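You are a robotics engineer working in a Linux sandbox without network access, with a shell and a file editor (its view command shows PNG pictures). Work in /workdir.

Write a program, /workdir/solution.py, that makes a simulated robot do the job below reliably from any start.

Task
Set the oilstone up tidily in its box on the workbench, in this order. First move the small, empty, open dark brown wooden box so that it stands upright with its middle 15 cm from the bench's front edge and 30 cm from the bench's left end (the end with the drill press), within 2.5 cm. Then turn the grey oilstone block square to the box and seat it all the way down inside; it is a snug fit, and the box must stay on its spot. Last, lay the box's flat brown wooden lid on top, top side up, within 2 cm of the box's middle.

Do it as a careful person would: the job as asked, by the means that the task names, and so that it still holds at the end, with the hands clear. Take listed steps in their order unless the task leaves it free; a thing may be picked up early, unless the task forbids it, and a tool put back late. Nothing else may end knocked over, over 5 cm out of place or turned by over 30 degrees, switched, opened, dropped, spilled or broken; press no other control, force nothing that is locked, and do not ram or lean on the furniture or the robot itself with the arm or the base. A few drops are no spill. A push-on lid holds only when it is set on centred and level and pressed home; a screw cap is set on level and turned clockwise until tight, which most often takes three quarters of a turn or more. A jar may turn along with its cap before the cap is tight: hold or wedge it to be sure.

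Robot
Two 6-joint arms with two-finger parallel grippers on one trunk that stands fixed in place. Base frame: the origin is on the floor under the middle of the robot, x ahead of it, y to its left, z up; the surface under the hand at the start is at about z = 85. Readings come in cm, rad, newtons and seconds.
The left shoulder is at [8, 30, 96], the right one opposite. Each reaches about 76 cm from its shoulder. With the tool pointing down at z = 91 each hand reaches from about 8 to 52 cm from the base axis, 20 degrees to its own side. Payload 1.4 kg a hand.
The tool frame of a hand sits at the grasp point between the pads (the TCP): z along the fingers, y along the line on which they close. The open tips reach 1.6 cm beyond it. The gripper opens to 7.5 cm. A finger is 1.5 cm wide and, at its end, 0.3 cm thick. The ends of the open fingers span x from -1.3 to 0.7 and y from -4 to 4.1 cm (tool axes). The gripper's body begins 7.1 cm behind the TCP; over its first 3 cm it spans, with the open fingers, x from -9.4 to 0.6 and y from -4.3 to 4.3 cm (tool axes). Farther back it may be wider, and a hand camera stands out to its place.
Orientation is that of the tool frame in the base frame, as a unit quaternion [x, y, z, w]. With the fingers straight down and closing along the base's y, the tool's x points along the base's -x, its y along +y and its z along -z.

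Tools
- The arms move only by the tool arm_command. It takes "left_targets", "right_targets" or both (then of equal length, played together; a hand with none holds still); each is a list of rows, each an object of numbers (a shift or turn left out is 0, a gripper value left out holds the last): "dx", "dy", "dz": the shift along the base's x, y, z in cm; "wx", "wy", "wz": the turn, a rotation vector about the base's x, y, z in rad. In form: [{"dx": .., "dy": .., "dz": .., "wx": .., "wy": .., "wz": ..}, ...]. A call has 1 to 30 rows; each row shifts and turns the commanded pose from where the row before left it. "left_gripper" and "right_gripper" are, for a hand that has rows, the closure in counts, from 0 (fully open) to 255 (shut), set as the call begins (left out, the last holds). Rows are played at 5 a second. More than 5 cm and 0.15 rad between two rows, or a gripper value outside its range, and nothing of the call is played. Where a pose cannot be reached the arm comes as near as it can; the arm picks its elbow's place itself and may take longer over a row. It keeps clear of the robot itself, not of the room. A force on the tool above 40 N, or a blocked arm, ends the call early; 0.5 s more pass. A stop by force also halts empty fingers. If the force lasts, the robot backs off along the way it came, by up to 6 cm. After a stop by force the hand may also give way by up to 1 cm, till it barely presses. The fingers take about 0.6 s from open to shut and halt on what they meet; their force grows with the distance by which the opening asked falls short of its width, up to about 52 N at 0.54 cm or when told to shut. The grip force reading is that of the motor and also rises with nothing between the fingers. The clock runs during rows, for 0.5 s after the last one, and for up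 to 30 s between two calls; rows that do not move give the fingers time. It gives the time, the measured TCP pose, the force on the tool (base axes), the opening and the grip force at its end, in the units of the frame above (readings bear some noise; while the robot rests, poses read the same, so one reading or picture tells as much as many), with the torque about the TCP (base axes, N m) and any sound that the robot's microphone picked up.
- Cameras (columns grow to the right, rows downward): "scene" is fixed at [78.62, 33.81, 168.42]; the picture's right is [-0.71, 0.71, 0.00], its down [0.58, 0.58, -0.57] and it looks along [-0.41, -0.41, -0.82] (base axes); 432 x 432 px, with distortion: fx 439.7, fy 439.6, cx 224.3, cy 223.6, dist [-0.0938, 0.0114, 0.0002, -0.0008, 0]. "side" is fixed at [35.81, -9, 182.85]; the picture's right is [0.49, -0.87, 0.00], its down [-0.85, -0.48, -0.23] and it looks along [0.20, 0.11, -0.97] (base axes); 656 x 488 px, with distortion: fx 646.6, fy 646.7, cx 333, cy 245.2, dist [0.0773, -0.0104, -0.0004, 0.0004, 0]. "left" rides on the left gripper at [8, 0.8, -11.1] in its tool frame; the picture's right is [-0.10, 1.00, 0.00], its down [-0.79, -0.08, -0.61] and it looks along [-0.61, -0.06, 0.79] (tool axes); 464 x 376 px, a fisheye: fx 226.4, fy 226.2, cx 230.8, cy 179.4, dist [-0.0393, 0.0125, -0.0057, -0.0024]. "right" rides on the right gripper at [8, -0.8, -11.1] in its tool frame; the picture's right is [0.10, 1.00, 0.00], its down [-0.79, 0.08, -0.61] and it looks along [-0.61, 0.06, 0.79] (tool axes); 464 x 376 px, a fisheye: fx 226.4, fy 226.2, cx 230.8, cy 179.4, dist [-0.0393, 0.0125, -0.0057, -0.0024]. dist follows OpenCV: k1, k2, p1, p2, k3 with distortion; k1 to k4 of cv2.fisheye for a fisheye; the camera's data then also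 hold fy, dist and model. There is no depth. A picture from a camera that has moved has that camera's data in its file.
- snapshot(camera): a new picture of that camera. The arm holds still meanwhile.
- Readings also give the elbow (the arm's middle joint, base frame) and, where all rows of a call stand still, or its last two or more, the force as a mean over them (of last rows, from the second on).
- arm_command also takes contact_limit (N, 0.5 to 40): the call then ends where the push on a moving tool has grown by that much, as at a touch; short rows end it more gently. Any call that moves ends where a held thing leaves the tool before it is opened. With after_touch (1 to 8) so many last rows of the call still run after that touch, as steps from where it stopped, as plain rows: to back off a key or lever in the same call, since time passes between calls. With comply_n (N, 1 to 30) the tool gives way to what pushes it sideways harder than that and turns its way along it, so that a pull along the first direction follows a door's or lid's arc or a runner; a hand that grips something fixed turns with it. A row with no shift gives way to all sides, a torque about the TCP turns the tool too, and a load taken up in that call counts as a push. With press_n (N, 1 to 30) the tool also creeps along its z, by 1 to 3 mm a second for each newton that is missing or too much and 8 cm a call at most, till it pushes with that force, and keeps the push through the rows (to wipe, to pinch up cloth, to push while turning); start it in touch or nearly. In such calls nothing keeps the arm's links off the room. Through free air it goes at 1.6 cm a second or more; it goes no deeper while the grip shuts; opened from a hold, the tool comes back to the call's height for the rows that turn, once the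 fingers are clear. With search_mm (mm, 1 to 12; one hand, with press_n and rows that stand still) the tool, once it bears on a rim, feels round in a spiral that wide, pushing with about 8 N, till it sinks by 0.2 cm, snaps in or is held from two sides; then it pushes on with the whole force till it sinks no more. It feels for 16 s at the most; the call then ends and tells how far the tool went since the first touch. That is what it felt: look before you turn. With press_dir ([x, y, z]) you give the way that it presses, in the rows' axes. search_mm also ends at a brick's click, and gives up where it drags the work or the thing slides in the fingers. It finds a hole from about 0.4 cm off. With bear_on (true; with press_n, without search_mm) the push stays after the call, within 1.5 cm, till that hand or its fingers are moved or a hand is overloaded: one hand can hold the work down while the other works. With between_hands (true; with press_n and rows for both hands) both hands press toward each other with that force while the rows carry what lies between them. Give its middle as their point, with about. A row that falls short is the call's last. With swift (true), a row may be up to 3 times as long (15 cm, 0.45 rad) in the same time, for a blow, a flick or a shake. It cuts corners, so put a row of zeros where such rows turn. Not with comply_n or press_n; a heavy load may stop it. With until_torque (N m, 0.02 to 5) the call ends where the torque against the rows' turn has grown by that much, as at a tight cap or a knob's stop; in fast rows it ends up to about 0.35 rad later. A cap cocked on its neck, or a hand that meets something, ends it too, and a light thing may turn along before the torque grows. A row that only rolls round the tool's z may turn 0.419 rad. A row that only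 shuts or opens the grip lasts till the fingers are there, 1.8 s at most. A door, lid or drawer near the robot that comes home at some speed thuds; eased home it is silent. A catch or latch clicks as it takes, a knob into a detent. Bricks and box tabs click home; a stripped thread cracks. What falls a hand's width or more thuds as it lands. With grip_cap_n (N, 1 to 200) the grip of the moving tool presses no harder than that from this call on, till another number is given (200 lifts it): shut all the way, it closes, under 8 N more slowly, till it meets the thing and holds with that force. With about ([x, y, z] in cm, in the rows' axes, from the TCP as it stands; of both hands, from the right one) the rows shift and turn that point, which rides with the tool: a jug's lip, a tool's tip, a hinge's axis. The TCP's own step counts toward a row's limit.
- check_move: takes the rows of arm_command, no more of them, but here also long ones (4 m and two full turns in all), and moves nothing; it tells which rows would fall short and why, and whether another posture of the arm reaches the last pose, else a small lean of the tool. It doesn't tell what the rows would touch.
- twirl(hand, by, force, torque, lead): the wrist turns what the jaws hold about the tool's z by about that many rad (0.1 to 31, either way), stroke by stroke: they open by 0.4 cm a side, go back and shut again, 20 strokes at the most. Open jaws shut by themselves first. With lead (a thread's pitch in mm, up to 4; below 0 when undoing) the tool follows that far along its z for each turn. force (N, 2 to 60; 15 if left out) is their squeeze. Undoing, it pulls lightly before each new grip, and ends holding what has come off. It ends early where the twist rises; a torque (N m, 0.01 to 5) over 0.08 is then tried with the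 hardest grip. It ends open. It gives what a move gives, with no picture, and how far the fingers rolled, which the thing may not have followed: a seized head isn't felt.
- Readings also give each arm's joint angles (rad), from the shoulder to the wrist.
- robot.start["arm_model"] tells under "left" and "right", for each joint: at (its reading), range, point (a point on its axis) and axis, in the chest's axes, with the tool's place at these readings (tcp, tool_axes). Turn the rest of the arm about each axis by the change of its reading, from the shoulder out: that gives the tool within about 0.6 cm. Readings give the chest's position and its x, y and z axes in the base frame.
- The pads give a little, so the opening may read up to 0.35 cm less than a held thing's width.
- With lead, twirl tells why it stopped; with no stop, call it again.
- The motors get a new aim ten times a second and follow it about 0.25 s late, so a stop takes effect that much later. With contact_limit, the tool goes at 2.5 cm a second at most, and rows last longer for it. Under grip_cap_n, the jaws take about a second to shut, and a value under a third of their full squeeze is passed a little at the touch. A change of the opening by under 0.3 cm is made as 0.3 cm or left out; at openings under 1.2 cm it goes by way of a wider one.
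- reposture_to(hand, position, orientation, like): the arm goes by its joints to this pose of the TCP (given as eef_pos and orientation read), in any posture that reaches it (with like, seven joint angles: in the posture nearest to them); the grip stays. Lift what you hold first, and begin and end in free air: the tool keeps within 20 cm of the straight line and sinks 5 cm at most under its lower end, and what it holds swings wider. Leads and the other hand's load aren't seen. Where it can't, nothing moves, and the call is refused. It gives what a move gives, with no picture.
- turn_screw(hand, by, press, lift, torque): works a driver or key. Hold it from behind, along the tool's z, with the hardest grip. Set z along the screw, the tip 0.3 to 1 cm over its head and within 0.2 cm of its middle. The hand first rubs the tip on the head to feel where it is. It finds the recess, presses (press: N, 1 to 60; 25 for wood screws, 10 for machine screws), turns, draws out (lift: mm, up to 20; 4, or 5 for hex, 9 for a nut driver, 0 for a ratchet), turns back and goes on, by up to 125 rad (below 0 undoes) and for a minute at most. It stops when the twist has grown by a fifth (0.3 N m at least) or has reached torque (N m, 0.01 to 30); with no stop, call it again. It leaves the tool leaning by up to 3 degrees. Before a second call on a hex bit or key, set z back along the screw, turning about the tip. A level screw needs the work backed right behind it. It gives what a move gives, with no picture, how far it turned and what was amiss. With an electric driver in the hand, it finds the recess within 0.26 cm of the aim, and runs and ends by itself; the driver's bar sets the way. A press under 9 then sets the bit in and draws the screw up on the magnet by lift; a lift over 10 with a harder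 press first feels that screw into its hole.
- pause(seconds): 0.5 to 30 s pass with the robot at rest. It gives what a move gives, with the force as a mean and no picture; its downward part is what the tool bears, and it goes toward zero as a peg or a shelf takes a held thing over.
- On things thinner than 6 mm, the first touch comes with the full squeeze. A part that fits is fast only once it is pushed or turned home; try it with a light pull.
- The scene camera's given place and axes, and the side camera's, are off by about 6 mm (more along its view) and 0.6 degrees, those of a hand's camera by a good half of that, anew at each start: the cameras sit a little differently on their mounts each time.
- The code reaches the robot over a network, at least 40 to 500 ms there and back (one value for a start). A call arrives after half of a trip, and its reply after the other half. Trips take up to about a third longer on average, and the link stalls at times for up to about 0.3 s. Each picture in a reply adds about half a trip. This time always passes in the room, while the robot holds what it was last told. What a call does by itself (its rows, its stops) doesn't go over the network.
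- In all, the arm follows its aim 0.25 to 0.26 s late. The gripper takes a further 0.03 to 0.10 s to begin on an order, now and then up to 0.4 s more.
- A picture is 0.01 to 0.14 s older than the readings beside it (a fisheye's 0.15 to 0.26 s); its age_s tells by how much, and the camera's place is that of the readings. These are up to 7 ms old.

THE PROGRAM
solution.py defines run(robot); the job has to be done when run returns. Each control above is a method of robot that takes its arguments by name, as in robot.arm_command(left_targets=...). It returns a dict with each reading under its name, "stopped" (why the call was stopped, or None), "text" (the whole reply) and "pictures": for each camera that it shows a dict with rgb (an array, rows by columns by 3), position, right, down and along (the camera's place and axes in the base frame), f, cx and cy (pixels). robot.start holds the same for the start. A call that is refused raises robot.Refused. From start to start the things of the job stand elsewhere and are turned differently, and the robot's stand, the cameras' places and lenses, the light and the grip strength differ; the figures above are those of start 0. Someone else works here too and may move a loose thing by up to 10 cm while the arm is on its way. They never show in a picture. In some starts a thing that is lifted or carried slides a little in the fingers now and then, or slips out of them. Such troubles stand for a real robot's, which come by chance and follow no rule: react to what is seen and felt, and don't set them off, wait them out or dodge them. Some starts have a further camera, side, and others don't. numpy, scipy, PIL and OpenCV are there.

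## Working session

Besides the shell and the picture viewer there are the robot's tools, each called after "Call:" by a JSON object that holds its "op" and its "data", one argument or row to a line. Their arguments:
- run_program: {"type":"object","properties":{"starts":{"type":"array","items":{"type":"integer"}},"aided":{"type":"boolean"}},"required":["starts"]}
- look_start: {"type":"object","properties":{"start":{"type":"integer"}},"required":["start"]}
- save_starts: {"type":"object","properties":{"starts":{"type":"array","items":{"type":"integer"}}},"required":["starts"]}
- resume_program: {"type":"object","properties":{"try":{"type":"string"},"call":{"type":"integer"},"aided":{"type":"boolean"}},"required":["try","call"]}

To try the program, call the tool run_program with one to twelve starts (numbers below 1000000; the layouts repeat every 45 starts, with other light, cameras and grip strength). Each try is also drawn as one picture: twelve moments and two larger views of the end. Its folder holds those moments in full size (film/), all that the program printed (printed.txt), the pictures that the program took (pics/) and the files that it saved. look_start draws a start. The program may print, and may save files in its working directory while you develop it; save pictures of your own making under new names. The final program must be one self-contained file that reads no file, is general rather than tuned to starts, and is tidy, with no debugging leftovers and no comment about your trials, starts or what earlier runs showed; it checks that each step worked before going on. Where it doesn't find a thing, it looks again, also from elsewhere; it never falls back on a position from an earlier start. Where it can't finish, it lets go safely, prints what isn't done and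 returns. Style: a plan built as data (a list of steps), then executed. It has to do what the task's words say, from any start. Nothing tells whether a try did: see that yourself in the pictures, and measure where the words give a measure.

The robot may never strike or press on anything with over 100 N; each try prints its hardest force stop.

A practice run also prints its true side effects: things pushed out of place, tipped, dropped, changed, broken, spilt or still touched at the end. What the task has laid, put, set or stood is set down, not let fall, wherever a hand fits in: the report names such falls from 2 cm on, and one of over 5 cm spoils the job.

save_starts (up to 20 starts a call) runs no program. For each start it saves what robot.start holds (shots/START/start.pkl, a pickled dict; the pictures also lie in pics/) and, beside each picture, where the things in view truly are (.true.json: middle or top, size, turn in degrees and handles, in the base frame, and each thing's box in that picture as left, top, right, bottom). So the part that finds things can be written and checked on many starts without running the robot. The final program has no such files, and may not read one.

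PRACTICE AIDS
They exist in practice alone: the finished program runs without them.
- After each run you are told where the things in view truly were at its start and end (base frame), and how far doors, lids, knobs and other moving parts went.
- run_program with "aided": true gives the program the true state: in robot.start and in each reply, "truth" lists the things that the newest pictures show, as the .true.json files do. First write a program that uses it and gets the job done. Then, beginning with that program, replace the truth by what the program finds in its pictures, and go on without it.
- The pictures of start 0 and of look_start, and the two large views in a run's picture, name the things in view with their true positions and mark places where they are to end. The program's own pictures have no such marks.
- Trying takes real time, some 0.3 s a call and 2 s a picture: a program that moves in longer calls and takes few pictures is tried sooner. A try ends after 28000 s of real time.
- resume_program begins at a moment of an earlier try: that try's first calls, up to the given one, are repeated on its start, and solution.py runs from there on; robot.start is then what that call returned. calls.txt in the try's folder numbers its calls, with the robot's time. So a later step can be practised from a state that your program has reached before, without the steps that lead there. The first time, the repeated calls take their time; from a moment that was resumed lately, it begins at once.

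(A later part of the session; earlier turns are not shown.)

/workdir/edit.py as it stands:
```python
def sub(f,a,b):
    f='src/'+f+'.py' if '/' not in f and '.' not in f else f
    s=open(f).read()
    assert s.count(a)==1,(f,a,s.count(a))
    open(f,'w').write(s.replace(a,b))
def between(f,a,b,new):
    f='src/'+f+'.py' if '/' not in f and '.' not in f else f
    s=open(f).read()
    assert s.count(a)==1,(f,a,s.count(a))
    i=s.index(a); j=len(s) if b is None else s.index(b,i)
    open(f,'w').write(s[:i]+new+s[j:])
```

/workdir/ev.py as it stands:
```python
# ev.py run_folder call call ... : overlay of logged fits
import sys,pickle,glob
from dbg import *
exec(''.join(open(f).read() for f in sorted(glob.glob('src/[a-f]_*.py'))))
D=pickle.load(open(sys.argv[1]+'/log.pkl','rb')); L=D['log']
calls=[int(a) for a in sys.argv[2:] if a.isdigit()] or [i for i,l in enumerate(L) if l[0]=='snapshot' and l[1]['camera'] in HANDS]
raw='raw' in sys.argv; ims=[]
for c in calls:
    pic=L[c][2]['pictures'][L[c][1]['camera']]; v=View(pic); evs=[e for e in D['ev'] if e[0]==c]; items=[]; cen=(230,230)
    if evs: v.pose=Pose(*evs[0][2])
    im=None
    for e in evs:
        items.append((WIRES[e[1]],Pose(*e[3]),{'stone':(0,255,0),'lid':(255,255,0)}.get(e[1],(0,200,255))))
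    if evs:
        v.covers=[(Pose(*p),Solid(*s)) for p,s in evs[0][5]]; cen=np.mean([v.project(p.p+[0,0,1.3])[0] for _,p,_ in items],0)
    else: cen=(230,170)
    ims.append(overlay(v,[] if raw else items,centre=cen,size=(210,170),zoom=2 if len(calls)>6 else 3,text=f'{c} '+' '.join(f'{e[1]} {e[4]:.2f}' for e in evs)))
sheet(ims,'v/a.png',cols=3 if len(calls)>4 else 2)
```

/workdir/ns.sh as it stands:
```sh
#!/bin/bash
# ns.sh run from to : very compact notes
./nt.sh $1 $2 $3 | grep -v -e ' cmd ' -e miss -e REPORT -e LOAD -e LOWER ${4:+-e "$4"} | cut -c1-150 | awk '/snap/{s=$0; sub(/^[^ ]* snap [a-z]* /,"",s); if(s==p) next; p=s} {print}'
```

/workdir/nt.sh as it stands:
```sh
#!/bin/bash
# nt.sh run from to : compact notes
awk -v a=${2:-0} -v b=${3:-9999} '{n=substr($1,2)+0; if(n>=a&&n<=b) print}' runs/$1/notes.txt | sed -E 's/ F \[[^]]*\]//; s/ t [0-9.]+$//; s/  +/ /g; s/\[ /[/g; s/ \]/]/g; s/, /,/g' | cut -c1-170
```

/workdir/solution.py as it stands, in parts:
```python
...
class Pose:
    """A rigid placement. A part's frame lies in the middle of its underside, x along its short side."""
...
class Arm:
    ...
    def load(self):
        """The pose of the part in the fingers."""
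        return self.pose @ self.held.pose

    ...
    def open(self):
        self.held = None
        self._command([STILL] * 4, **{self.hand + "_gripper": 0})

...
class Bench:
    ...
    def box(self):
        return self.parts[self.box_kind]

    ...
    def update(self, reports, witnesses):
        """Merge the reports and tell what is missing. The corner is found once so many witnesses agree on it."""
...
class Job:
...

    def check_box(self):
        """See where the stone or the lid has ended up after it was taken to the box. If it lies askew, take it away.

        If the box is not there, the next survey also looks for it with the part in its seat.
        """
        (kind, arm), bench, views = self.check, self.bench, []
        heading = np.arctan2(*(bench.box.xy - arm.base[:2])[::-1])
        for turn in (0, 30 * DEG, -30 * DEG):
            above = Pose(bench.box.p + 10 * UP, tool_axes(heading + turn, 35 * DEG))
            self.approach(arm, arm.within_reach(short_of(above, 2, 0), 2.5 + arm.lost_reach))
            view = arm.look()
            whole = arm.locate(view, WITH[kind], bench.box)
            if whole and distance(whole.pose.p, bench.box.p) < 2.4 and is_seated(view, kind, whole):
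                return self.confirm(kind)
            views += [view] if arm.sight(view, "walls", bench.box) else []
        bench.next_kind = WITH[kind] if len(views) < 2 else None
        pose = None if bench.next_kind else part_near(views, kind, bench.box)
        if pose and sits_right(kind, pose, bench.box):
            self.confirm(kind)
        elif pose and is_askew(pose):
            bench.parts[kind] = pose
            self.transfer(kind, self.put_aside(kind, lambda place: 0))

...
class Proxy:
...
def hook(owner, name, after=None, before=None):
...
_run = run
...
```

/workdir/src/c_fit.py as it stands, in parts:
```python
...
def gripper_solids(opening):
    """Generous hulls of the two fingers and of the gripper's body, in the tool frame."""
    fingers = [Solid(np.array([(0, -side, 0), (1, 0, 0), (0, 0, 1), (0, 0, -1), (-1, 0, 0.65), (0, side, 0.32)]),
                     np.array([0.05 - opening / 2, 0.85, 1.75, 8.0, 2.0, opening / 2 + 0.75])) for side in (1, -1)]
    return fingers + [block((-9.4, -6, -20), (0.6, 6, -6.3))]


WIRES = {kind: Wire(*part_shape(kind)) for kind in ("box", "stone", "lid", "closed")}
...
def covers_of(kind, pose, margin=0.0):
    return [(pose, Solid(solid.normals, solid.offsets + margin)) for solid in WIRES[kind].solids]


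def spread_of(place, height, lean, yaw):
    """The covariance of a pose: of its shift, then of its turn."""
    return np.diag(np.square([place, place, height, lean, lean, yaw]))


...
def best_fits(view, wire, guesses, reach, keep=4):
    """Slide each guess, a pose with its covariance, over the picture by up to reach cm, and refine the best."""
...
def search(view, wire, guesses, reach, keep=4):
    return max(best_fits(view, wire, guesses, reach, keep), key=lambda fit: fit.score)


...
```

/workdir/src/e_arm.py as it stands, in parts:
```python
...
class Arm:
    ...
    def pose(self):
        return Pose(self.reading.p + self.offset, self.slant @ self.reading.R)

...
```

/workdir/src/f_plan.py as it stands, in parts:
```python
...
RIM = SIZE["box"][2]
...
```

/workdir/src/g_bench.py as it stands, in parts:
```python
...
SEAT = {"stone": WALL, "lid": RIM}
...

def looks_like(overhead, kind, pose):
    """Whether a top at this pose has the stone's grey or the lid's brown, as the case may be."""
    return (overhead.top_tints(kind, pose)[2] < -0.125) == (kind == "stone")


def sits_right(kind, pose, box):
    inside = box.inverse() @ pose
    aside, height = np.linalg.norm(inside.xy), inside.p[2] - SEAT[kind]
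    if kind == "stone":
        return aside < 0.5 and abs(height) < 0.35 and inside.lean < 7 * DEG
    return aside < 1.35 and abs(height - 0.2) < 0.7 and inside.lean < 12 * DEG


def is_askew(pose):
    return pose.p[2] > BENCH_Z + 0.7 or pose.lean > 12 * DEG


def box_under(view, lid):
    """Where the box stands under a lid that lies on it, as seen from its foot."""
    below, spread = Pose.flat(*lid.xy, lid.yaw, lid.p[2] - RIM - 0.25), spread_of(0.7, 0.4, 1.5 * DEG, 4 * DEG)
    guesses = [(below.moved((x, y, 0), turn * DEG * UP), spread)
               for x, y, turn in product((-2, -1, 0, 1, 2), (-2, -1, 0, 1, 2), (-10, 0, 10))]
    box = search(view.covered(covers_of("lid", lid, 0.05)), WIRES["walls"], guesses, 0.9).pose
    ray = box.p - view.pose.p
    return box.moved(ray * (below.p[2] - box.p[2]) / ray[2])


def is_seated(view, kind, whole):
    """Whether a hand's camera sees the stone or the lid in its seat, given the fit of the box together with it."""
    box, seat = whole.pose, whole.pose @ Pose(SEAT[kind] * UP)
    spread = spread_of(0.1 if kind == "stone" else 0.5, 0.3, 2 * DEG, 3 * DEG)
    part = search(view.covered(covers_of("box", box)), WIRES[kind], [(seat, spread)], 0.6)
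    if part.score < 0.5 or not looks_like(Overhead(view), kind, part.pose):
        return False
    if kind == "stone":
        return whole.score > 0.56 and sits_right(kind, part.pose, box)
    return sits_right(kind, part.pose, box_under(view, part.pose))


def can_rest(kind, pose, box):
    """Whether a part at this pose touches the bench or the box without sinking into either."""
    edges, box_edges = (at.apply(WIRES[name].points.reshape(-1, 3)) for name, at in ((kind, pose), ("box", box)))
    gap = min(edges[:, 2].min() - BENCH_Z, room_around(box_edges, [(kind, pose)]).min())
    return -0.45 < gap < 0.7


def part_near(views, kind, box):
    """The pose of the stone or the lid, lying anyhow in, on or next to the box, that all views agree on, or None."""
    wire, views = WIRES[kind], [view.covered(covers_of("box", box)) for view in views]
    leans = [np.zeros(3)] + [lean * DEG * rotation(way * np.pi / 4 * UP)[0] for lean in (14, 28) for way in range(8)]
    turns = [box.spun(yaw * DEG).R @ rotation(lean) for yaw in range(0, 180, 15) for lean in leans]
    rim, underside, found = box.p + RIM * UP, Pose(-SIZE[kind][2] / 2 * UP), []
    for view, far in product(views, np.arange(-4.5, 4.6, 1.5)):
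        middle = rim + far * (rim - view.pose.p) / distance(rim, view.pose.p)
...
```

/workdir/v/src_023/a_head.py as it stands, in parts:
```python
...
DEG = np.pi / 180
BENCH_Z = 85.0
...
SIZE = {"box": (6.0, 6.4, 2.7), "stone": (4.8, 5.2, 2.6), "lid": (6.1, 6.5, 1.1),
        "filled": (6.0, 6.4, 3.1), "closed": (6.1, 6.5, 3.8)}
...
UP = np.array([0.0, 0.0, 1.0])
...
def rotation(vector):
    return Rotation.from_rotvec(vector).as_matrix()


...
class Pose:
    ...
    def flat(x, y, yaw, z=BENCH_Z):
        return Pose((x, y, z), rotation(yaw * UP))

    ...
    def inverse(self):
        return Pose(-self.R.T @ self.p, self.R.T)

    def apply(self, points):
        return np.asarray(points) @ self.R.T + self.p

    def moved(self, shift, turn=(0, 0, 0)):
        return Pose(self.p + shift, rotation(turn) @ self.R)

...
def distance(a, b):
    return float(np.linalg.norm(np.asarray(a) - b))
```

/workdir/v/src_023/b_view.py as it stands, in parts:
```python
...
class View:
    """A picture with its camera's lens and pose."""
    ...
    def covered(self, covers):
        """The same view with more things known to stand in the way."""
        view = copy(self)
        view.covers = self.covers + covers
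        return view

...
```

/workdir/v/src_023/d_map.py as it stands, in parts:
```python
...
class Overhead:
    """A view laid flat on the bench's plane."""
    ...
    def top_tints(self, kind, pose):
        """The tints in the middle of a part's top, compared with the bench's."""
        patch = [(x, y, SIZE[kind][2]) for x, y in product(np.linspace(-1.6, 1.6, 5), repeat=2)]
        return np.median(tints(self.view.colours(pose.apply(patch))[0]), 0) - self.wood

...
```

```bash
cd /workdir && cat t26.py && echo ------- && cat t35.py && echo ------ && cat dbg.py && grep -l NEAR runs/0*/notes.txt | while read f; do echo $f $(grep -c NEAR $f) $(grep -c 'NEAR [a-z]* None' $f); done
```

```text
# gather the inputs of every locate() call by replaying runs with their own solution.py
import sys,glob,pickle,importlib.util,os,numpy as np,io,contextlib
for pat in sys.argv[1:]:
  for d in sorted(glob.glob(pat)):
    if os.path.exists(d+'/loc.pkl'): continue
    spec=importlib.util.spec_from_file_location('s',d+'/solution.py'); S=importlib.util.module_from_spec(spec); spec.loader.exec_module(S)
    log=pickle.load(open(d+'/log.pkl','rb'))['log']; out=[]
    def after(r,arm,view,kind,believed):
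        f=S.LAST['fit']
        out.append(dict(i=len(S.LOG)-1,kind=kind,hand=arm.hand,vp=(view.pose.p,view.pose.R),cov=[((p.p,p.R),tuple(s)) for p,s in view.covers],bel=(believed.p,believed.R),doubt=arm.doubt,tcp=arm.pose.p,fit=(f.pose.p,f.pose.R),score=f.score,held=arm.held and arm.held.kind))
    S.hook(S.Arm,'locate',after)
    class R:
        class Refused(Exception): pass
    try:
        with contextlib.redirect_stdout(io.StringIO()): S._run(S.Proxy(R(),log,len(log)-1))
    except Exception as e: print(d,'stopped',repr(e)[:80])
    pickle.dump(out,open(d+'/loc.pkl','wb')); print(d,len(out),flush=True)
-------
# variants of the walls wire on logged sightings
import pickle,glob,re,sys
exec(''.join(open(f).read() for f in sorted(glob.glob('src/[a-h]_*.py'))))
np.set_printoptions(precision=1,suppress=True,linewidth=200)
e_,s_=part_shape('box'); w_,_=box_walls_shape()
V={'walls':WIRES['walls'],'foot':Wire(e_[4:12],s_),'both':Wire(w_+[e for e in e_ if e[4]=='inner'],s_)}
for d in sorted(sum([glob.glob(p) for p in sys.argv[1:]],[])):
    L=pickle.load(open(d+'/log.pkl','rb'))['log']; n=0
    for o in pickle.load(open(d+'/loc.pkl','rb')):
        if o['kind']!='walls' or n>=6: continue
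        n+=1; i=o['i']; v=View(L[i][2]['pictures'][L[i][1]['camera']]); v.pose=Pose(*o['vp']); v.covers=[(Pose(*p),Solid(*s)) for p,s in o['cov']]
        a=Arm.__new__(Arm); a.doubt=o['doubt']; a.reading=Pose(o['tcp']); a.offset=np.zeros(3); a.slant=np.eye(3); b=Pose(*o['bel']); out=f'{d[5:]} {i} doubt {a.doubt:.1f}'
        for k,w in V.items():
            WIRES['walls']=w; p=a.locate(v,'walls',b)
            out+=f' | {k} '+('None' if p is None else f'{p.p-b.p} {rotvec(p.R@b.R.T)/DEG} {refine(v,w,p,spread_of(.01,.01,.001,.001),widths=(.7,)).score:.2f}')
        print(out,flush=True)
------
import cv2, numpy as np
def overlay(v,items,centre=None,size=(170,130),zoom=3,text=''):
    im=v.rgb[:,:,::-1]; im=(255*(im/255)**.65).astype(np.uint8)
    trs=[(w.trace(v,p),c) for w,p,c in items]
    if centre is None: centre=v.project(items[0][1].p+[0,0,1.3])[0]
    x0,y0=int(centre[0]-size[0]/2),int(centre[1]-size[1]/2)
    M=np.array([[zoom,0,(-x0+.5)*zoom-.5],[0,zoom,(-y0+.5)*zoom-.5]],float)
    im=cv2.warpAffine(im,M,(size[0]*zoom,size[1]*zoom),flags=cv2.INTER_CUBIC)
    for tr,c in trs:
        for p in tr.pixels[:,::2].reshape(-1,2):
            q=M@np.r_[p,1]; cv2.circle(im,(int(round(q[0])),int(round(q[1]))),1 if zoom>2 else 0,c,-1)
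    cv2.putText(im,text,(3,14),0,.45,(0,255,255),1)
    return im
def sheet(ims,name,cols=3):
    ims=list(ims)+[np.zeros_like(ims[0])]*(-len(ims)%cols)
    cv2.imwrite(name,np.vstack([np.hstack(ims[r:r+cols]) for r in range(0,len(ims),cols)]))
runs/010_start13/notes.txt 2 0
runs/010_start24/notes.txt 10 3
runs/010_start4/notes.txt 1 0
runs/010_start8/notes.txt 5 3
runs/011_start4/notes.txt 2 2
runs/012_start3/notes.txt 1 1
runs/017_start3/notes.txt 1 1
runs/020_start3/notes.txt 1 1
runs/023_start13/notes.txt 9 0
runs/023_start16/notes.txt 1 1
runs/024_start13/notes.txt 1 1
runs/024_start16/notes.txt 1 0
runs/024_start18/notes.txt 12 2
runs/024_start19/notes.txt 4 3
runs/024_start20/notes.txt 13 12
runs/024_start21/notes.txt 6 5
```

```bash
cd /workdir && for r in 024_start19 024_start20 024_start21; do echo == $r; grep -n -e FAULT -e NEAR -e SETBACK runs/$r/notes.txt | cut -d: -f2- | cut -c1-140 | head -22; done
```

```text
== 024_start19
[53] FAULT drop stone [ 1.39 -1.45  4.65] y0.4 l11.0
[54] SETBACK the stone has left the fingers
[65] NEAR stone None cpu 7.0
[76] SETBACK the box is not where it was
[82] NEAR stone [52.92 13.03 85.31] y-30.7 l0.9 mid [52.92 13.01 86.61] ok False cpu 3.8
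[121] NEAR stone None cpu 6.3
[154] NEAR stone None cpu 5.5
[212] FAULT drop lid [-0.79 -1.84  4.09] y-0.7 l3.4
[213] SETBACK the lid has left the fingers
[257] SETBACK the left hand does not get where it should
[259] SETBACK the left hand does not get where it should
[261] SETBACK the left hand does not get where it should
[263] SETBACK the left hand does not get where it should
[265] SETBACK the left hand does not get where it should
[267] SETBACK the left hand does not get where it should
[269] SETBACK the left hand does not get where it should
[271] SETBACK the left hand does not get where it should
== 024_start20
[10] SETBACK the box is not where it was
[59] FAULT drop stone [0.73 0.28 4.05] y0.3 l11.0
[60] SETBACK the stone has left the fingers
[73] NEAR stone None cpu 6.3
[76] SETBACK the stone is out of reach
[83] NEAR stone None cpu 6.0
[86] SETBACK the stone is out of reach
[93] NEAR stone None cpu 5.5
[96] SETBACK the stone is out of reach
[102] NEAR stone None cpu 5.2
[105] SETBACK the stone is out of reach
[111] NEAR stone None cpu 5.1
[114] SETBACK the stone is out of reach
[120] NEAR stone None cpu 5.2
[123] SETBACK the stone is out of reach
[129] NEAR stone None cpu 4.9
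[132] SETBACK the stone is out of reach
[138] NEAR stone None cpu 4.6
[141] SETBACK the stone is out of reach
[147] NEAR stone None cpu 4.6
[150] SETBACK the stone is out of reach
[156] NEAR stone None cpu 4.9
== 024_start21
[51] FAULT drop stone [ 0.67 -0.59  4.22] y0.8 l11.5
[52] SETBACK the stone has left the fingers
[63] NEAR stone None cpu 7.7
[82] SETBACK the fingers have missed the box
[93] NEAR stone None cpu 6.0
[132] NEAR stone None cpu 5.7
[166] SETBACK nothing is felt under the hand
[191] NEAR stone None cpu 3.3
[206] SETBACK the stone is not where it was
[214] NEAR stone [53.37  6.23 87.78] y149.9 l1.5 mid [53.36  6.2  89.08] ok False cpu 5.6
[271] NEAR stone None cpu 6.0
[328] FAULT drop lid [-1.84 -0.14  3.8 ] y-0.2 l2.9
[329] SETBACK the lid has left the fingers
```

```bash
cd /workdir && ./ns.sh 024_start20 60 73; ./ns.sh 024_start19 54 65;  ./ns.sh 024_start21 52 63; ./ns.sh 024_start19 213 226; ./nt.sh 024_start19 255 259
```

```text
[60] SETBACK the stone has left the fingers
[68] snap left box:[55.0,2.4,86.3],140,t0 stone:[55.1,2.3,88.9],134,t40 lid:[58.6,-35.8,85.5],100,t0
[68] SEATED stone False whole 0.52 part 0.27 [0.04 0.14 0.76] y-1.3 l4.4 far 0.8 tint [-0.82 -0.42 -0.15] 
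[68] SIGHT left walls sc 0.74 d [0.29 -0.01 -0.1] rot [0.2 -0.6 0.3] off [0.3 -0.1 0.34] slant [1.5 -2.9 0.1]
[70] SIGHT left walls sc 0.80 d [0.46 0.08 0.07] rot [-0.2 -1.3 -0.1] off [0.09 -0.22 0.33] slant [1.8 -1.6 0.]
[73] SEATED stone False whole 0.48 part 0.30 [0.17 0.21 0.45] y0.8 l4.6 far 0.9 tint [-0.91 -0.3 -0.12] 
[73] SIGHT left walls sc 0.67 d [-0.84 0. -0.04] rot [-0.4 2.5 -1.] off [0.49 -0.3 0.35] slant [2.2 -4.1 0.1]
[73] NEAR stone None cpu 6.3
[54] SETBACK the stone has left the fingers
[61] snap left box:[54.8,12.9,86.3],146,t0 stone:[54.8,10.4,89.0],146,t0 lid:[49.2,-10.6,85.5],1,t0
[61] SEATED stone False whole 0.54 part 0.39 [-0.06 -0.08 0.46] y0.8 l5.4 far 0.2 tint [-1.28 -0.32 -0.12] 
[61] SIGHT left walls sc 0.76 d [0.19 0.16 -0.03] rot [0.6 -0.6 0.1] off [-1.05 -0.7 0.35] slant [-0.2 0. -0.]
[63] SIGHT left walls sc 0.63 d [0.08 0.22 -0.21] rot [0.8 0.5 -0.4] off [-1.23 -0.77 0.54] slant [-1. -0.5 -0.]
[65] SEATED stone False whole 0.50 part 0.41 [-0.06 -0.06 0.13] y-0.6 l1.8 far 0.3 tint [-2.49 -0.27 -0.09] 
[65] SIGHT left walls sc 0.63 d [1.38 -2.37 0.47] rot [-1.7 -0.1 -1.] off [-2.61 1.29 0.19] slant [0.7 -0.5 -0.]
[65] NEAR stone None cpu 7.0
[52] SETBACK the stone has left the fingers
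[58] snap left box:[55.7,7.9,86.3],149,t0 stone:[54.9,8.7,89.0],-30,t0 lid:[49.6,-9.0,85.5],163,t0
[58] SEATED stone False whole 0.48 part 0.48 [0.08 -0.36 0.57] y0.1 l0.9 far 1.4 tint [-0.34 -0.56 -0.21] 
[58] SIGHT left walls sc 0.76 d [0.03 0.23 -0.] rot [-0.1 -0.4 0.2] off [-0.29 -1.9 0.19] slant [1.4 -0.7 -0.]
[60] SEATED stone False whole 0.54 part 0.55 [0.04 -0.05 0.51] y-0.1 l0.2 far 2.2 tint [-0.36 -0.61 -0.22] 
[60] SIGHT left walls sc 0.70 d [0.12 0.12 -0.21] rot [0. 0.3 0.3] off [-0.47 -2.01 0.39] slant [1.4 -1. -0.]
[63] SEATED stone False whole 0.50 part 0.55 [0.04 0.07 0.49] y0.8 l1.1 far 1.9 tint [-0.28 -0.47 -0.18] 
[63] SIGHT left walls sc 0.68 d [0.5 -2.14 0.31] rot [0. 1.4 0.7] off [-1.19 0.12 0.04] slant [1.4 -2.3 0.]
[63] NEAR stone None cpu 7.7
[213] SETBACK the lid has left the fingers
[219] snap left box:[55.2,12.3,86.3],169,t0 stone:[55.1,12.3,86.8],169,t0 lid:[54.0,10.7,88.5],-11,t13
[219] SIGHT left walls sc 0.42 d [0.15 -0.34 -0.93] rot [1.2 -1.1 -7.2] off [-1.31 -0.93 0.32] slant [0.1 -0.4 0.]
[221] SIGHT left walls sc 0.54 d [0.1 0.23 -1.65] rot [0.1 0.4 4.2] off [-1.5 -1.14 1.96] slant [-0. -0.8 0.]
[223] SIGHT left walls sc 0.37 d [-0.46 -0.38 0.87] rot [-1.2 -3.7 3.4] off [-1.5 -1.14 1.96] slant [-0. -0.8 0.]
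[255] cmd l [-1.75 0.26 4.43] [-0. 0. 0.] -> [48.93,22.68,98.31] op 7.49 
[255] miss [0.23 -0.05 0.07] [-0.2 -0.9 0.2]
[256] cmd l [31.78 -72.1 -0.93] [2.8 -8.4 -48.4] -> [55.61,7.73,98.7] op 7.49 
[257] cmd l [-23.06 52.76 1.71] [-3.1 5.5 35.3] -> [30.73,64.48,99.73] op 7.49 
[257] SETBACK the left hand does not get where it should
[258] cmd l [49.98 -113.9 -2.35] [5.2 -12.7 -76.8] -> [55.58,7.56,98.84] op 7.49 
[259] cmd l [-23.4 52.67 0.85] [-2.7 6.2 35.3] -> [30.24,64.28,99.54] op 7.49 
[259] SETBACK the left hand does not get where it should
```

```bash
cd /workdir && sed -i 's/src\/\[a-f\]_/src\/[a-g]_/' ev.py && python3 ev.py runs/024_start21 58 60 63 && cp v/a.png v/b.png && python3 ev.py runs/024_start19 61 63 65 219 221 223
```

```text
(no output)
```

View /workdir/v/a.png

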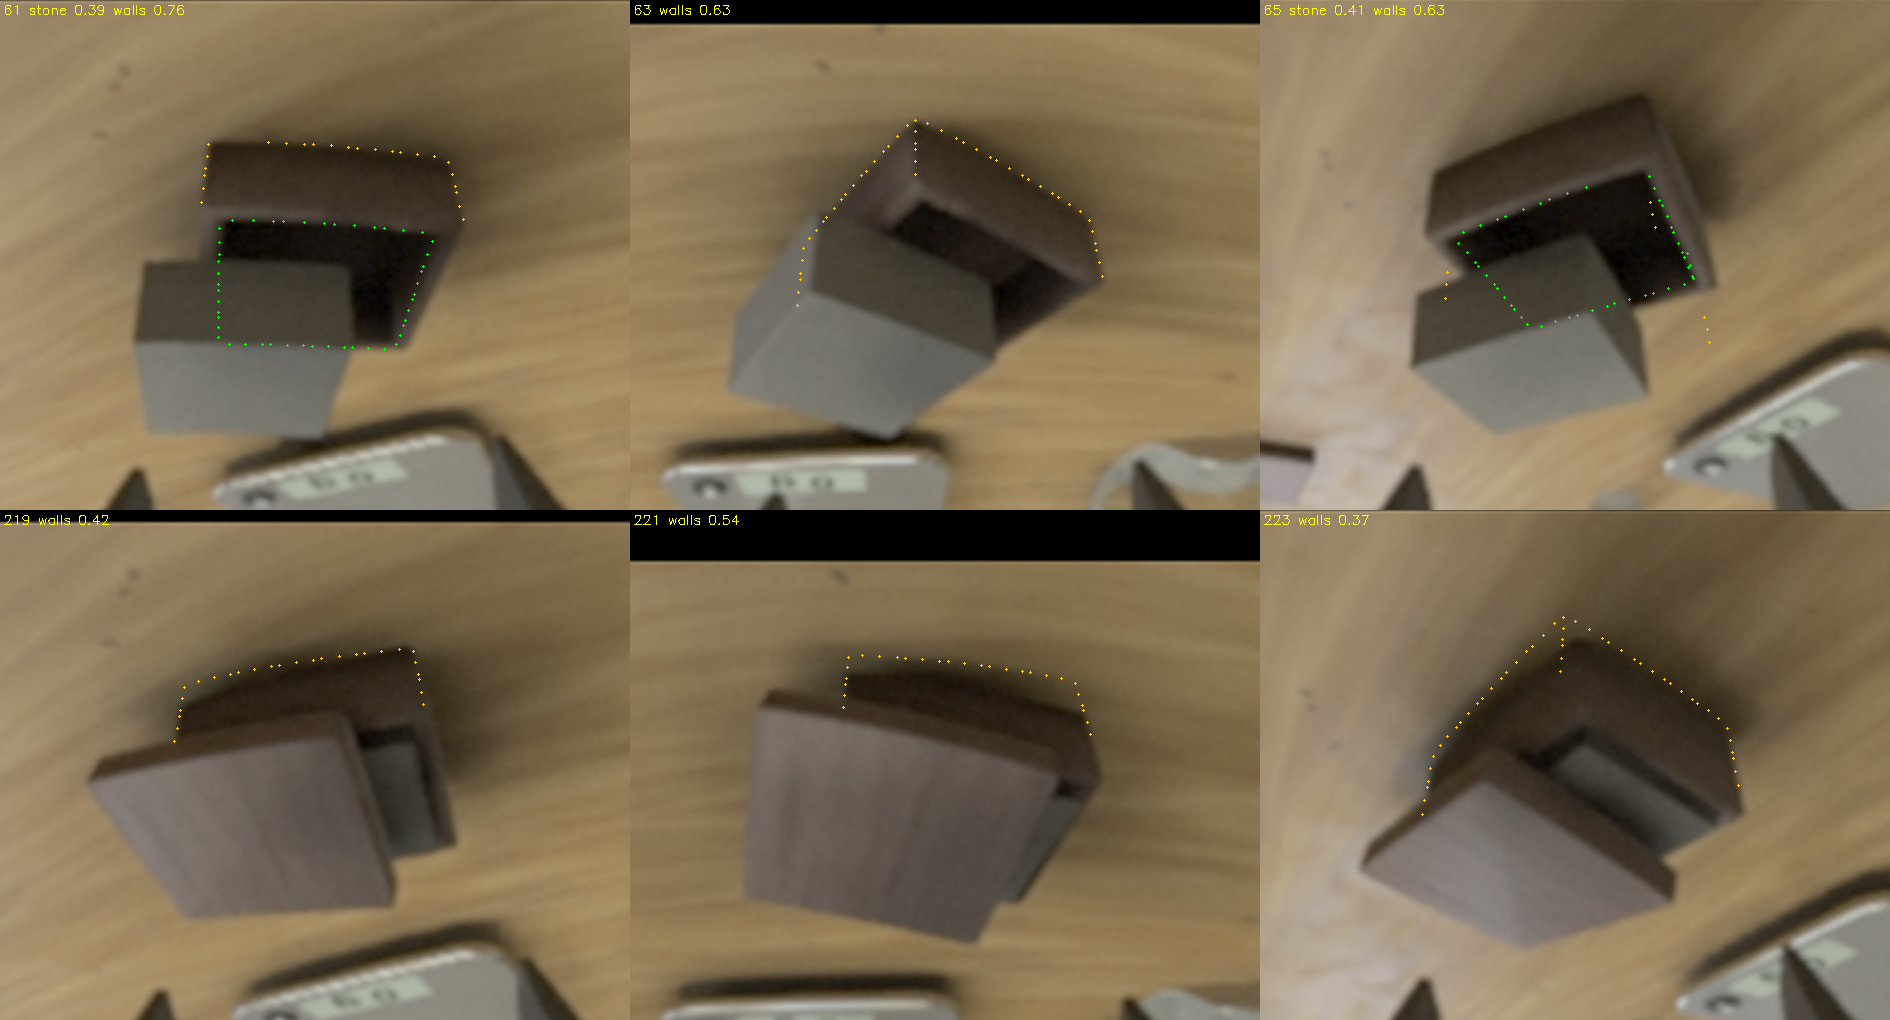

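View /workdir/v/b.png

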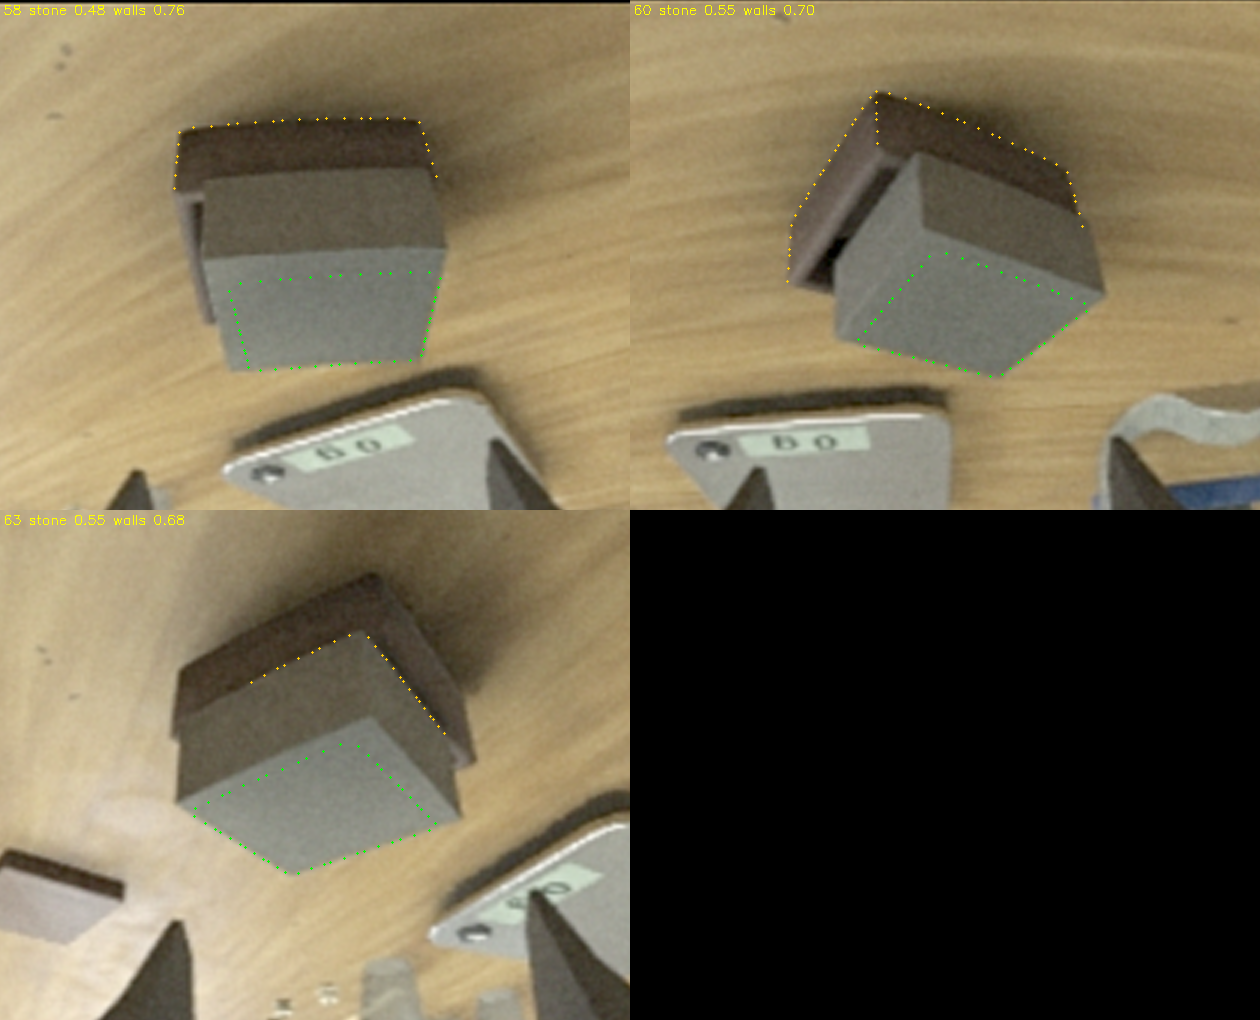

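```bash
cd /workdir && cat > t39.py <<'EOF'
# replay runs; gather the raw views of each check_box call that took three views
import sys,glob,pickle,importlib.util,os,numpy as np,io,contextlib,copy
for pat in sys.argv[1:]:
  for d in sorted(glob.glob(pat)):
    if os.path.exists(d+'/chk.pkl'): continue
    spec=importlib.util.spec_from_file_location('s',d+'/solution.py'); S=importlib.util.module_from_spec(spec); spec.loader.exec_module(S)
    log=pickle.load(open(d+'/log.pkl','rb'))['log']; out=[]; cur={}
    def before(job):
        kind,arm=job.check; cur.clear(); cur.update(kind=kind,box=(job.bench.box.p,job.bench.box.R),views=[],off=arm.offset.copy(),slant=arm.slant.copy()); out.append(dict(cur))
    def look(r,arm):
        if cur and len(cur['views'])<3 and not arm.held:
            tool=S.Pose(arm.reading.p+cur['off'],cur['slant']@arm.reading.R); vp=tool@arm.mount
            cur['views'].append(dict(i=len(S.LOG)-1,tool=(tool.p,tool.R),vp=(vp.p,vp.R),op=arm.opening,truth=copy.deepcopy(S.TRUTH)))
    S.hook(S.Job,'check_box',lambda *a:cur.clear(),before); S.hook(S.Arm,'look',look); S.hook(S.Job,'survey',None,lambda *a:cur.clear()); S.hook(S.Job,'pick',None,lambda *a:cur.clear())
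    class R:
        class Refused(Exception): pass
    try:
        with contextlib.redirect_stdout(io.StringIO()): S._run(S.Proxy(R(),log,len(log)-1))
    except Exception as e: print(d,'stopped',repr(e)[:80])
    pickle.dump(out,open(d+'/chk.pkl','wb')); print(d,[(o['kind'][0],len(o['views'])) for o in out],flush=True)
EOF
export OMP_NUM_THREADS=1
(timeout 570 python3 t39.py 'runs/024_start1[368]' runs/024_start19 > v/o1.txt 2>&1 &) ; timeout 570 python3 t39.py 'runs/024_start2*' 'runs/023_start1[36]' > v/o2.txt 2>&1; sleep 5; cat v/o1.txt v/o2.txt
```

```text
runs/024_start13 [('s', 1), ('l', 3), ('l', 1)]
runs/024_start16 [('s', 3), ('s', 1), ('l', 1)]
runs/024_start18 [('s', 3), ('s', 3), ('s', 3), ('s', 3), ('s', 3), ('s', 3), ('s', 3), ('s', 3), ('s', 3), ('s', 3), ('s', 3), ('s', 3), ('s', 1)]
runs/024_start19 [('s', 3), ('s', 3), ('s', 3), ('s', 3), ('s', 1), ('l', 3), ('l', 0), ('l', 0), ('l', 0), ('l', 0), ('l', 0), ('l', 0), ('l', 0), ('l', 0)]
runs/024_start20 [('s', 3), ('s', 3), ('s', 3), ('s', 3), ('s', 3), ('s', 3), ('s', 3), ('s', 3), ('s', 3), ('s', 3), ('s', 3), ('s', 3), ('s', 3)]
runs/024_start21 [('s', 3), ('s', 3), ('s', 3), ('s', 3), ('s', 3), ('s', 3), ('s', 1), ('l', 1)]
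runs/023_start13 [('s', 3), ('s', 3), ('s', 3), ('s', 3), ('s', 3), ('s', 3), ('s', 3), ('s', 3), ('s', 3), ('s', 0), ('s', 0), ('s', 0), ('s', 0), ('s', 0)]
runs/023_start16 [('s', 1), ('l', 3), ('l', 1)]
```

```bash
cd /workdir && export OMP_NUM_THREADS=1
(timeout 570 python3 t39.py 'runs/010_start24' runs/010_start13 runs/011_start4 > v/o1.txt 2>&1 &) ; timeout 570 python3 t39.py runs/010_start8 runs/010_start4 runs/012_start3  > v/o2.txt 2>&1; sleep 20; cat v/o1.txt v/o2.txt
cp -r src v/src_024
cat > /tmp/e.py <<'EOF'
from edit import *
between('g_bench','def sits_right(',None,'''def is_askew(pose):
    return pose.p[2] > BENCH_Z + 0.7 or pose.lean > 12 * DEG


def off_seat(view, kind, part):
    """How far aside of its seat the stone or the lid lies, judged by where the box's foot shows under it."""
    below = Pose.flat(*part.xy, part.yaw, part.p[2] - SEAT[kind] - 0.25 * (kind == "lid"))
    guesses = [(below.moved((x, y, 0), turn * DEG * UP), spread_of(0.7, 0.4, 1.5 * DEG, 4 * DEG))
               for x, y, turn in product((-2, -1, 0, 1, 2), (-2, -1, 0, 1, 2), (-10, 0, 10))]
    box = search(view.covered(covers_of(kind, part, 0.05)), WIRES["walls"], guesses, 0.9).pose
    ray = box.p - view.pose.p
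    inside = box.moved(ray * (below.p[2] - box.p[2]) / ray[2]).inverse() @ part
    return np.linalg.norm(inside.xy) if inside.lean < 12 * DEG else np.inf


def is_seated(view, kind, whole):
    """Whether a hand's camera plainly sees the stone or the lid in its seat, given their fit together with the box."""
    box, seat = whole.pose, whole.pose @ Pose(SEAT[kind] * UP)
    spread = spread_of(0.1 if kind == "stone" else 0.5, 0.3, 2 * DEG, 3 * DEG)
    part = search(view.covered(covers_of("box", box)), WIRES[kind], [(seat, spread)], 0.6)
    if part.score < 0.5 or not looks_like(view, kind, part.pose):
        return False
    if kind == "lid":
        return off_seat(view, kind, part.pose) < 0.8
    inside = seat.inverse() @ part.pose
    return whole.score > 0.56 and np.linalg.norm(inside.xy) < 0.5 and abs(inside.p[2]) < 0.35 and inside.lean < 7 * DEG


def part_near(views, kind, box):
    """Where each view shows the stone or the lid, lying anyhow in, on or next to the box, if the views agree."""
    wire, underside = WIRES[kind], Pose(-SIZE[kind][2] / 2 * UP)
    leans = [lean * DEG * rotation(way * np.pi / 4 * UP)[0] for lean, way in product((14, 28, 42), range(8))]
    turns = [rotation(yaw * DEG * UP) @ rotation(lean) for yaw in range(0, 180, 15) for lean in [0 * UP] + leans]
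    rim, found = box.p + RIM * UP, []
    for view, far in product(views, np.arange(-4.5, 4.6, 1.5)):
        middle = rim + far * (rim - view.pose.p) / distance(rim, view.pose.p)
        guesses = [(Pose(middle, turn) @ underside, spread_of(1, 1, 8 * DEG, 8 * DEG)) for turn in turns]
        found += [fit for fit in best_fits(view, wire, guesses, 5.5, keep=5) if looks_like(view, kind, fit.pose)]
    tracks = [[search(view, wire, [(fit.pose, spread_of(0.4, 0.4, 2.5 * DEG, 2.5 * DEG))], 1.2) for view in views]
              for fit in sorted(found, key=lambda fit: -fit.score)[:20]]
    track = max(tracks, key=lambda fits: sum(fit.score for fit in fits), default=[])
    return track
''')
sub('g_bench','''def looks_like(overhead, kind, pose):
    """Whether a top at this pose has the stone's grey or the lid's brown, as the case may be."""
    return (overhead.top_tints(kind, pose)[2] < -0.125) == (kind == "stone")''','''def looks_like(view, kind, pose):
    """Whether a top at this pose has the stone's grey or the lid's brown, as the case may be."""
    return (overhead_of(view).top_tints(kind, pose)[2] < -0.125) == (kind == "stone")


def overhead_of(view):
    if not hasattr(view, "oh"):
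        view.oh = Overhead(view)
    return view.oh''')
EOF
python3 /tmp/e.py 2>&1 || PYTHONPATH=. python3 /tmp/e.py
cat > t40.py <<'EOF'
# part_near on logged raw views
import pickle,glob,re,sys,time
exec(''.join(open(f).read() for f in sorted(glob.glob('src/[a-g]_*.py'))))
np.set_printoptions(precision=1,suppress=True,linewidth=200)
TN = {'box': 'oilstone box', 'stone': 'oilstone', 'lid': 'oilstone box lid'}
def cases(pats,most=2):
  for d in sorted(sum([glob.glob(p) for p in pats],[])):
    try: C=pickle.load(open(d+'/chk.pkl','rb'))
    except FileNotFoundError: continue
    L=pickle.load(open(d+'/log.pkl','rb'))['log']; seen={}
    for c in C:
        if not c['views']: continue
        T=c['views'][0]['truth']; t=T[TN[c['kind']]]; key=(c['kind'],tuple(np.round(t['centre'])))
        seen[key]=seen.get(key,0)+1
        if seen[key]>most: continue
        views=[]
        for o in c['views']:
            v=View(L[o['i']][2]['pictures'][L[o['i']][1]['camera']]); v.pose=Pose(*o['vp']); v.covers=[(Pose(*o['tool']),s) for s in gripper_solids(o['op'])]; views.append(v)
        yield d,c,views,t,T[TN['box']]
if __name__=='__main__':
  for d,c,views,t,b in cases(sys.argv[1:]):
    if len(views)<3: continue
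    k=c['kind']; box=Pose(*c['box']); t0=time.process_time(); tr=part_near(views,k,box); dt=time.process_time()-t0
    rel=np.array(t['centre'])-np.r_[b['centre'][:2],0]
    s=f"{d[5:]} {c['views'][0]['i']} {k} true {rel} t{t.get('tilt')} | "
    if tr:
        s+=' '.join(f'{f.score:.2f}' for f in tr)+' '+' '.join(f"{f.pose.apply([0,0,SIZE[k][2]/2])-np.r_[box.xy,0]}l{f.pose.lean/DEG:.0f}" for f in tr)+f' off {np.array([off_seat(v,k,f.pose) for v,f in zip(views,tr)])}'
    print(s,f'{dt:.0f}s',flush=True)
EOF
(python3 t40.py 'runs/01*' 'runs/023*' > v/o1.txt 2>&1 &); python3 t40.py 'runs/024*' > v/o2.txt 2>&1; sleep 10; cat v/o1.txt v/o2.txt
```

```text
runs/010_start24 stopped ValueError('too many values to unpack (expected 2)')
runs/010_start24 []
runs/010_start13 stopped ValueError('too many values to unpack (expected 2)')
runs/010_start13 []
runs/011_start4 [('s', 3), ('s', 3), ('s', 1), ('l', 1)]
runs/010_start8 stopped ValueError('too many values to unpack (expected 2)')
runs/010_start8 []
runs/010_start4 stopped ValueError('too many values to unpack (expected 2)')
runs/010_start4 []
runs/012_start3 [('s', 3), ('s', 1), ('l', 1)]
011_start4 57 stone true [-4.7 17.5 86.3] t0 | 0.37 0.45 0.44 [-1.2 -2.9 95.6]l35 [-2.2 -3.6 94.7]l40 [-2.8 -4.6 95.8]l42 off [inf inf inf] 5s
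011_start4 111 stone true [-4.4 17.5 86.3] t0 | 0.32 0.53 0.39 [ 5.1 -2.4 91.2]l46 [ 5.  -3.3 91.3]l37 [ 5.9 -3.1 91. ]l39 off [inf inf inf] 5s
012_start3 54 stone true [-9.  -1.8 86.3] t0 | 0.26 0.41 0.23 [-1.  -4.3 95.2]l33 [-1.7 -3.7 94.7]l32 [-1.7 -3.7 94.2]l31 off [inf inf inf] 5s
023_start13 67 stone true [ 0.1 -0.2 88.9] t32 | 0.64 0.79 0.79 [-0.1  0.2 88.9]l33 [-0.1 -0.2 88.6]l32 [ 0.1 -0.1 88.5]l33 off [inf inf inf] 5s
023_start13 75 stone true [ 0.1 -0.2 88.9] t32 | 0.74 0.83 0.79 [-0.7  0.4 89.3]l26 [-0.4 -0.1 89.2]l26 [-0.4  0.1 89.2]l26 off [inf inf inf] 5s
023_start16 103 lid true [ -4.3 -26.4  85.5] t0 | 0.63 0.61 0.69 [ 9.6 -3.4 88.1]l25 [10.1 -4.2 88.5]l28 [ 9.3 -5.2 87.4]l22 off [inf inf inf] 5s
024_start13 121 lid true [-8.3  4.1 85.5] t180 | 0.70 0.74 0.52 [ 9.4 -3.2 87. ]l26 [ 8.9 -3.9 87.1]l23 [ 9.3 -3.1 87.3]l29 off [inf inf inf] 6s
024_start16 64 stone true [ 0.2  0.4 88.9] t35 | 0.80 0.76 0.72 [ 0.   0.4 89. ]l35 [ 0.2  0.5 88.9]l35 [-0.1  0.5 88.8]l38 off [inf inf inf] 5s
024_start18 64 stone true [ 0.7  0.2 88. ] t36 | 0.65 0.69 0.66 [ 1.5  0.3 87.8]l40 [ 1.1  0.2 87.9]l36 [ 1.   0.2 87.8]l34 off [inf inf inf] 5s
024_start18 73 stone true [ 0.7  0.2 88. ] t36 | 0.67 0.67 0.62 [ 0.8  0.3 88.3]l37 [ 0.7  0.2 88.4]l37 [ 0.7  0.4 88.2]l36 off [inf inf inf] 5s
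024_start18 245 stone true [-9.  -6.5 86.3] t0 | 0.37 0.39 0.24 [-1.1  0.3 95.2]l30 [-1.9 -0.7 94.2]l28 [-1.7 -0.9 95.6]l26 off [inf inf inf] 5s
024_start19 61 stone true [ 0.  -2.5 89. ] t0 | 0.76 0.66 0.73 [ 0.1 -2.3 89. ]l1 [ 0.1 -2.2 89. ]l2 [ 0.  -2.3 88.9]l1 off [3.3 1.1 1.6] 5s
024_start19 78 stone true [-2.3 -5.6 86.3] t0 | 0.71 0.71 0.68 [ 0.9 -1.7 86.5]l1 [ 0.8 -1.4 86.5]l1 [ 0.8 -1.7 86.3]l2 off [1.  1.7 1.2] 5s
024_start19 117 stone true [-11.8  -3.2  86.3] t0 | 0.50 0.25 0.22 [-1.4  1.5 93.7]l31 [-1.6  0.5 94. ]l33 [-2.4  0.  93.7]l37 off [inf inf inf] 6s
024_start19 150 stone true [-8.7  1.  86.3] t0 | 0.50 0.34 0.25 [-1.5  1.6 94.9]l32 [-0.3  2.2 94.8]l36 [-1.5  2.7 94.2]l33 off [inf inf inf] 5s
024_start19 219 lid true [-1.2 -1.6 88.5] t13 | 0.68 0.61 0.70 [-1.4 -1.6 88.4]l12 [-1.6 -1.6 88.6]l12 [-1.5 -1.9 88.4]l13 off [1.9 1.5 inf] 7s
024_start20 68 stone true [ 0.1 -0.1 88.9] t40 | 0.70 0.82 0.81 [ 0.1 -0.1 89. ]l41 [ 0.6  0.  89. ]l38 [ 0.1 -0.1 88.8]l41 off [inf inf inf] 6s
024_start20 78 stone true [ 0.1 -0.1 88.9] t40 | 0.78 0.73 0.81 [-0.7 -0.1 88.7]l43 [-0.2  0.1 88.6]l41 [-0.8  0.1 88.6]l44 off [inf inf inf] 6s
024_start21 58 stone true [-0.8  0.8 89. ] t0 | 0.75 0.77 0.79 [-0.7  1.  89.1]l0 [-0.7  1.1 89. ]l1 [-0.9  0.8 89. ]l1 off [0.8 1.1 0.9] 6s
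024_start21 88 stone true [-0.8  0.7 89. ] t0 | 0.77 0.76 0.78 [-2.2  1.1 87.3]l4 [-1.9  1.4 87.3]l4 [-2.1  1.1 87.4]l4 off [0.5 1.2 0.6] 6s
024_start21 126 stone true [-0.8  0.7 89. ] t0 | 0.59 0.76 0.74 [-2.3  1.1 88.2]l2 [-1.8  1.3 87.7]l1 [-2.   0.9 87.8]l0 off [0.4 1.2 0.5] 5s
024_start21 186 stone true [-1.2  0.5 89. ] t0 | 0.81 0.74 0.73 [-2.8 -2.1 88.9]l2 [-2.8 -1.9 88.8]l2 [-2.9 -2.2 88.9]l2 off [0.6 1.1 1.2] 5s
024_start21 267 stone true [-9.6  3.3 86.3] t0 | 0.56 0.33 0.36 [-1.   2.2 94.6]l31 [-0.8  2.9 95.3]l30 [-1.4  2.3 94.2]l34 off [inf inf inf] 5s
```

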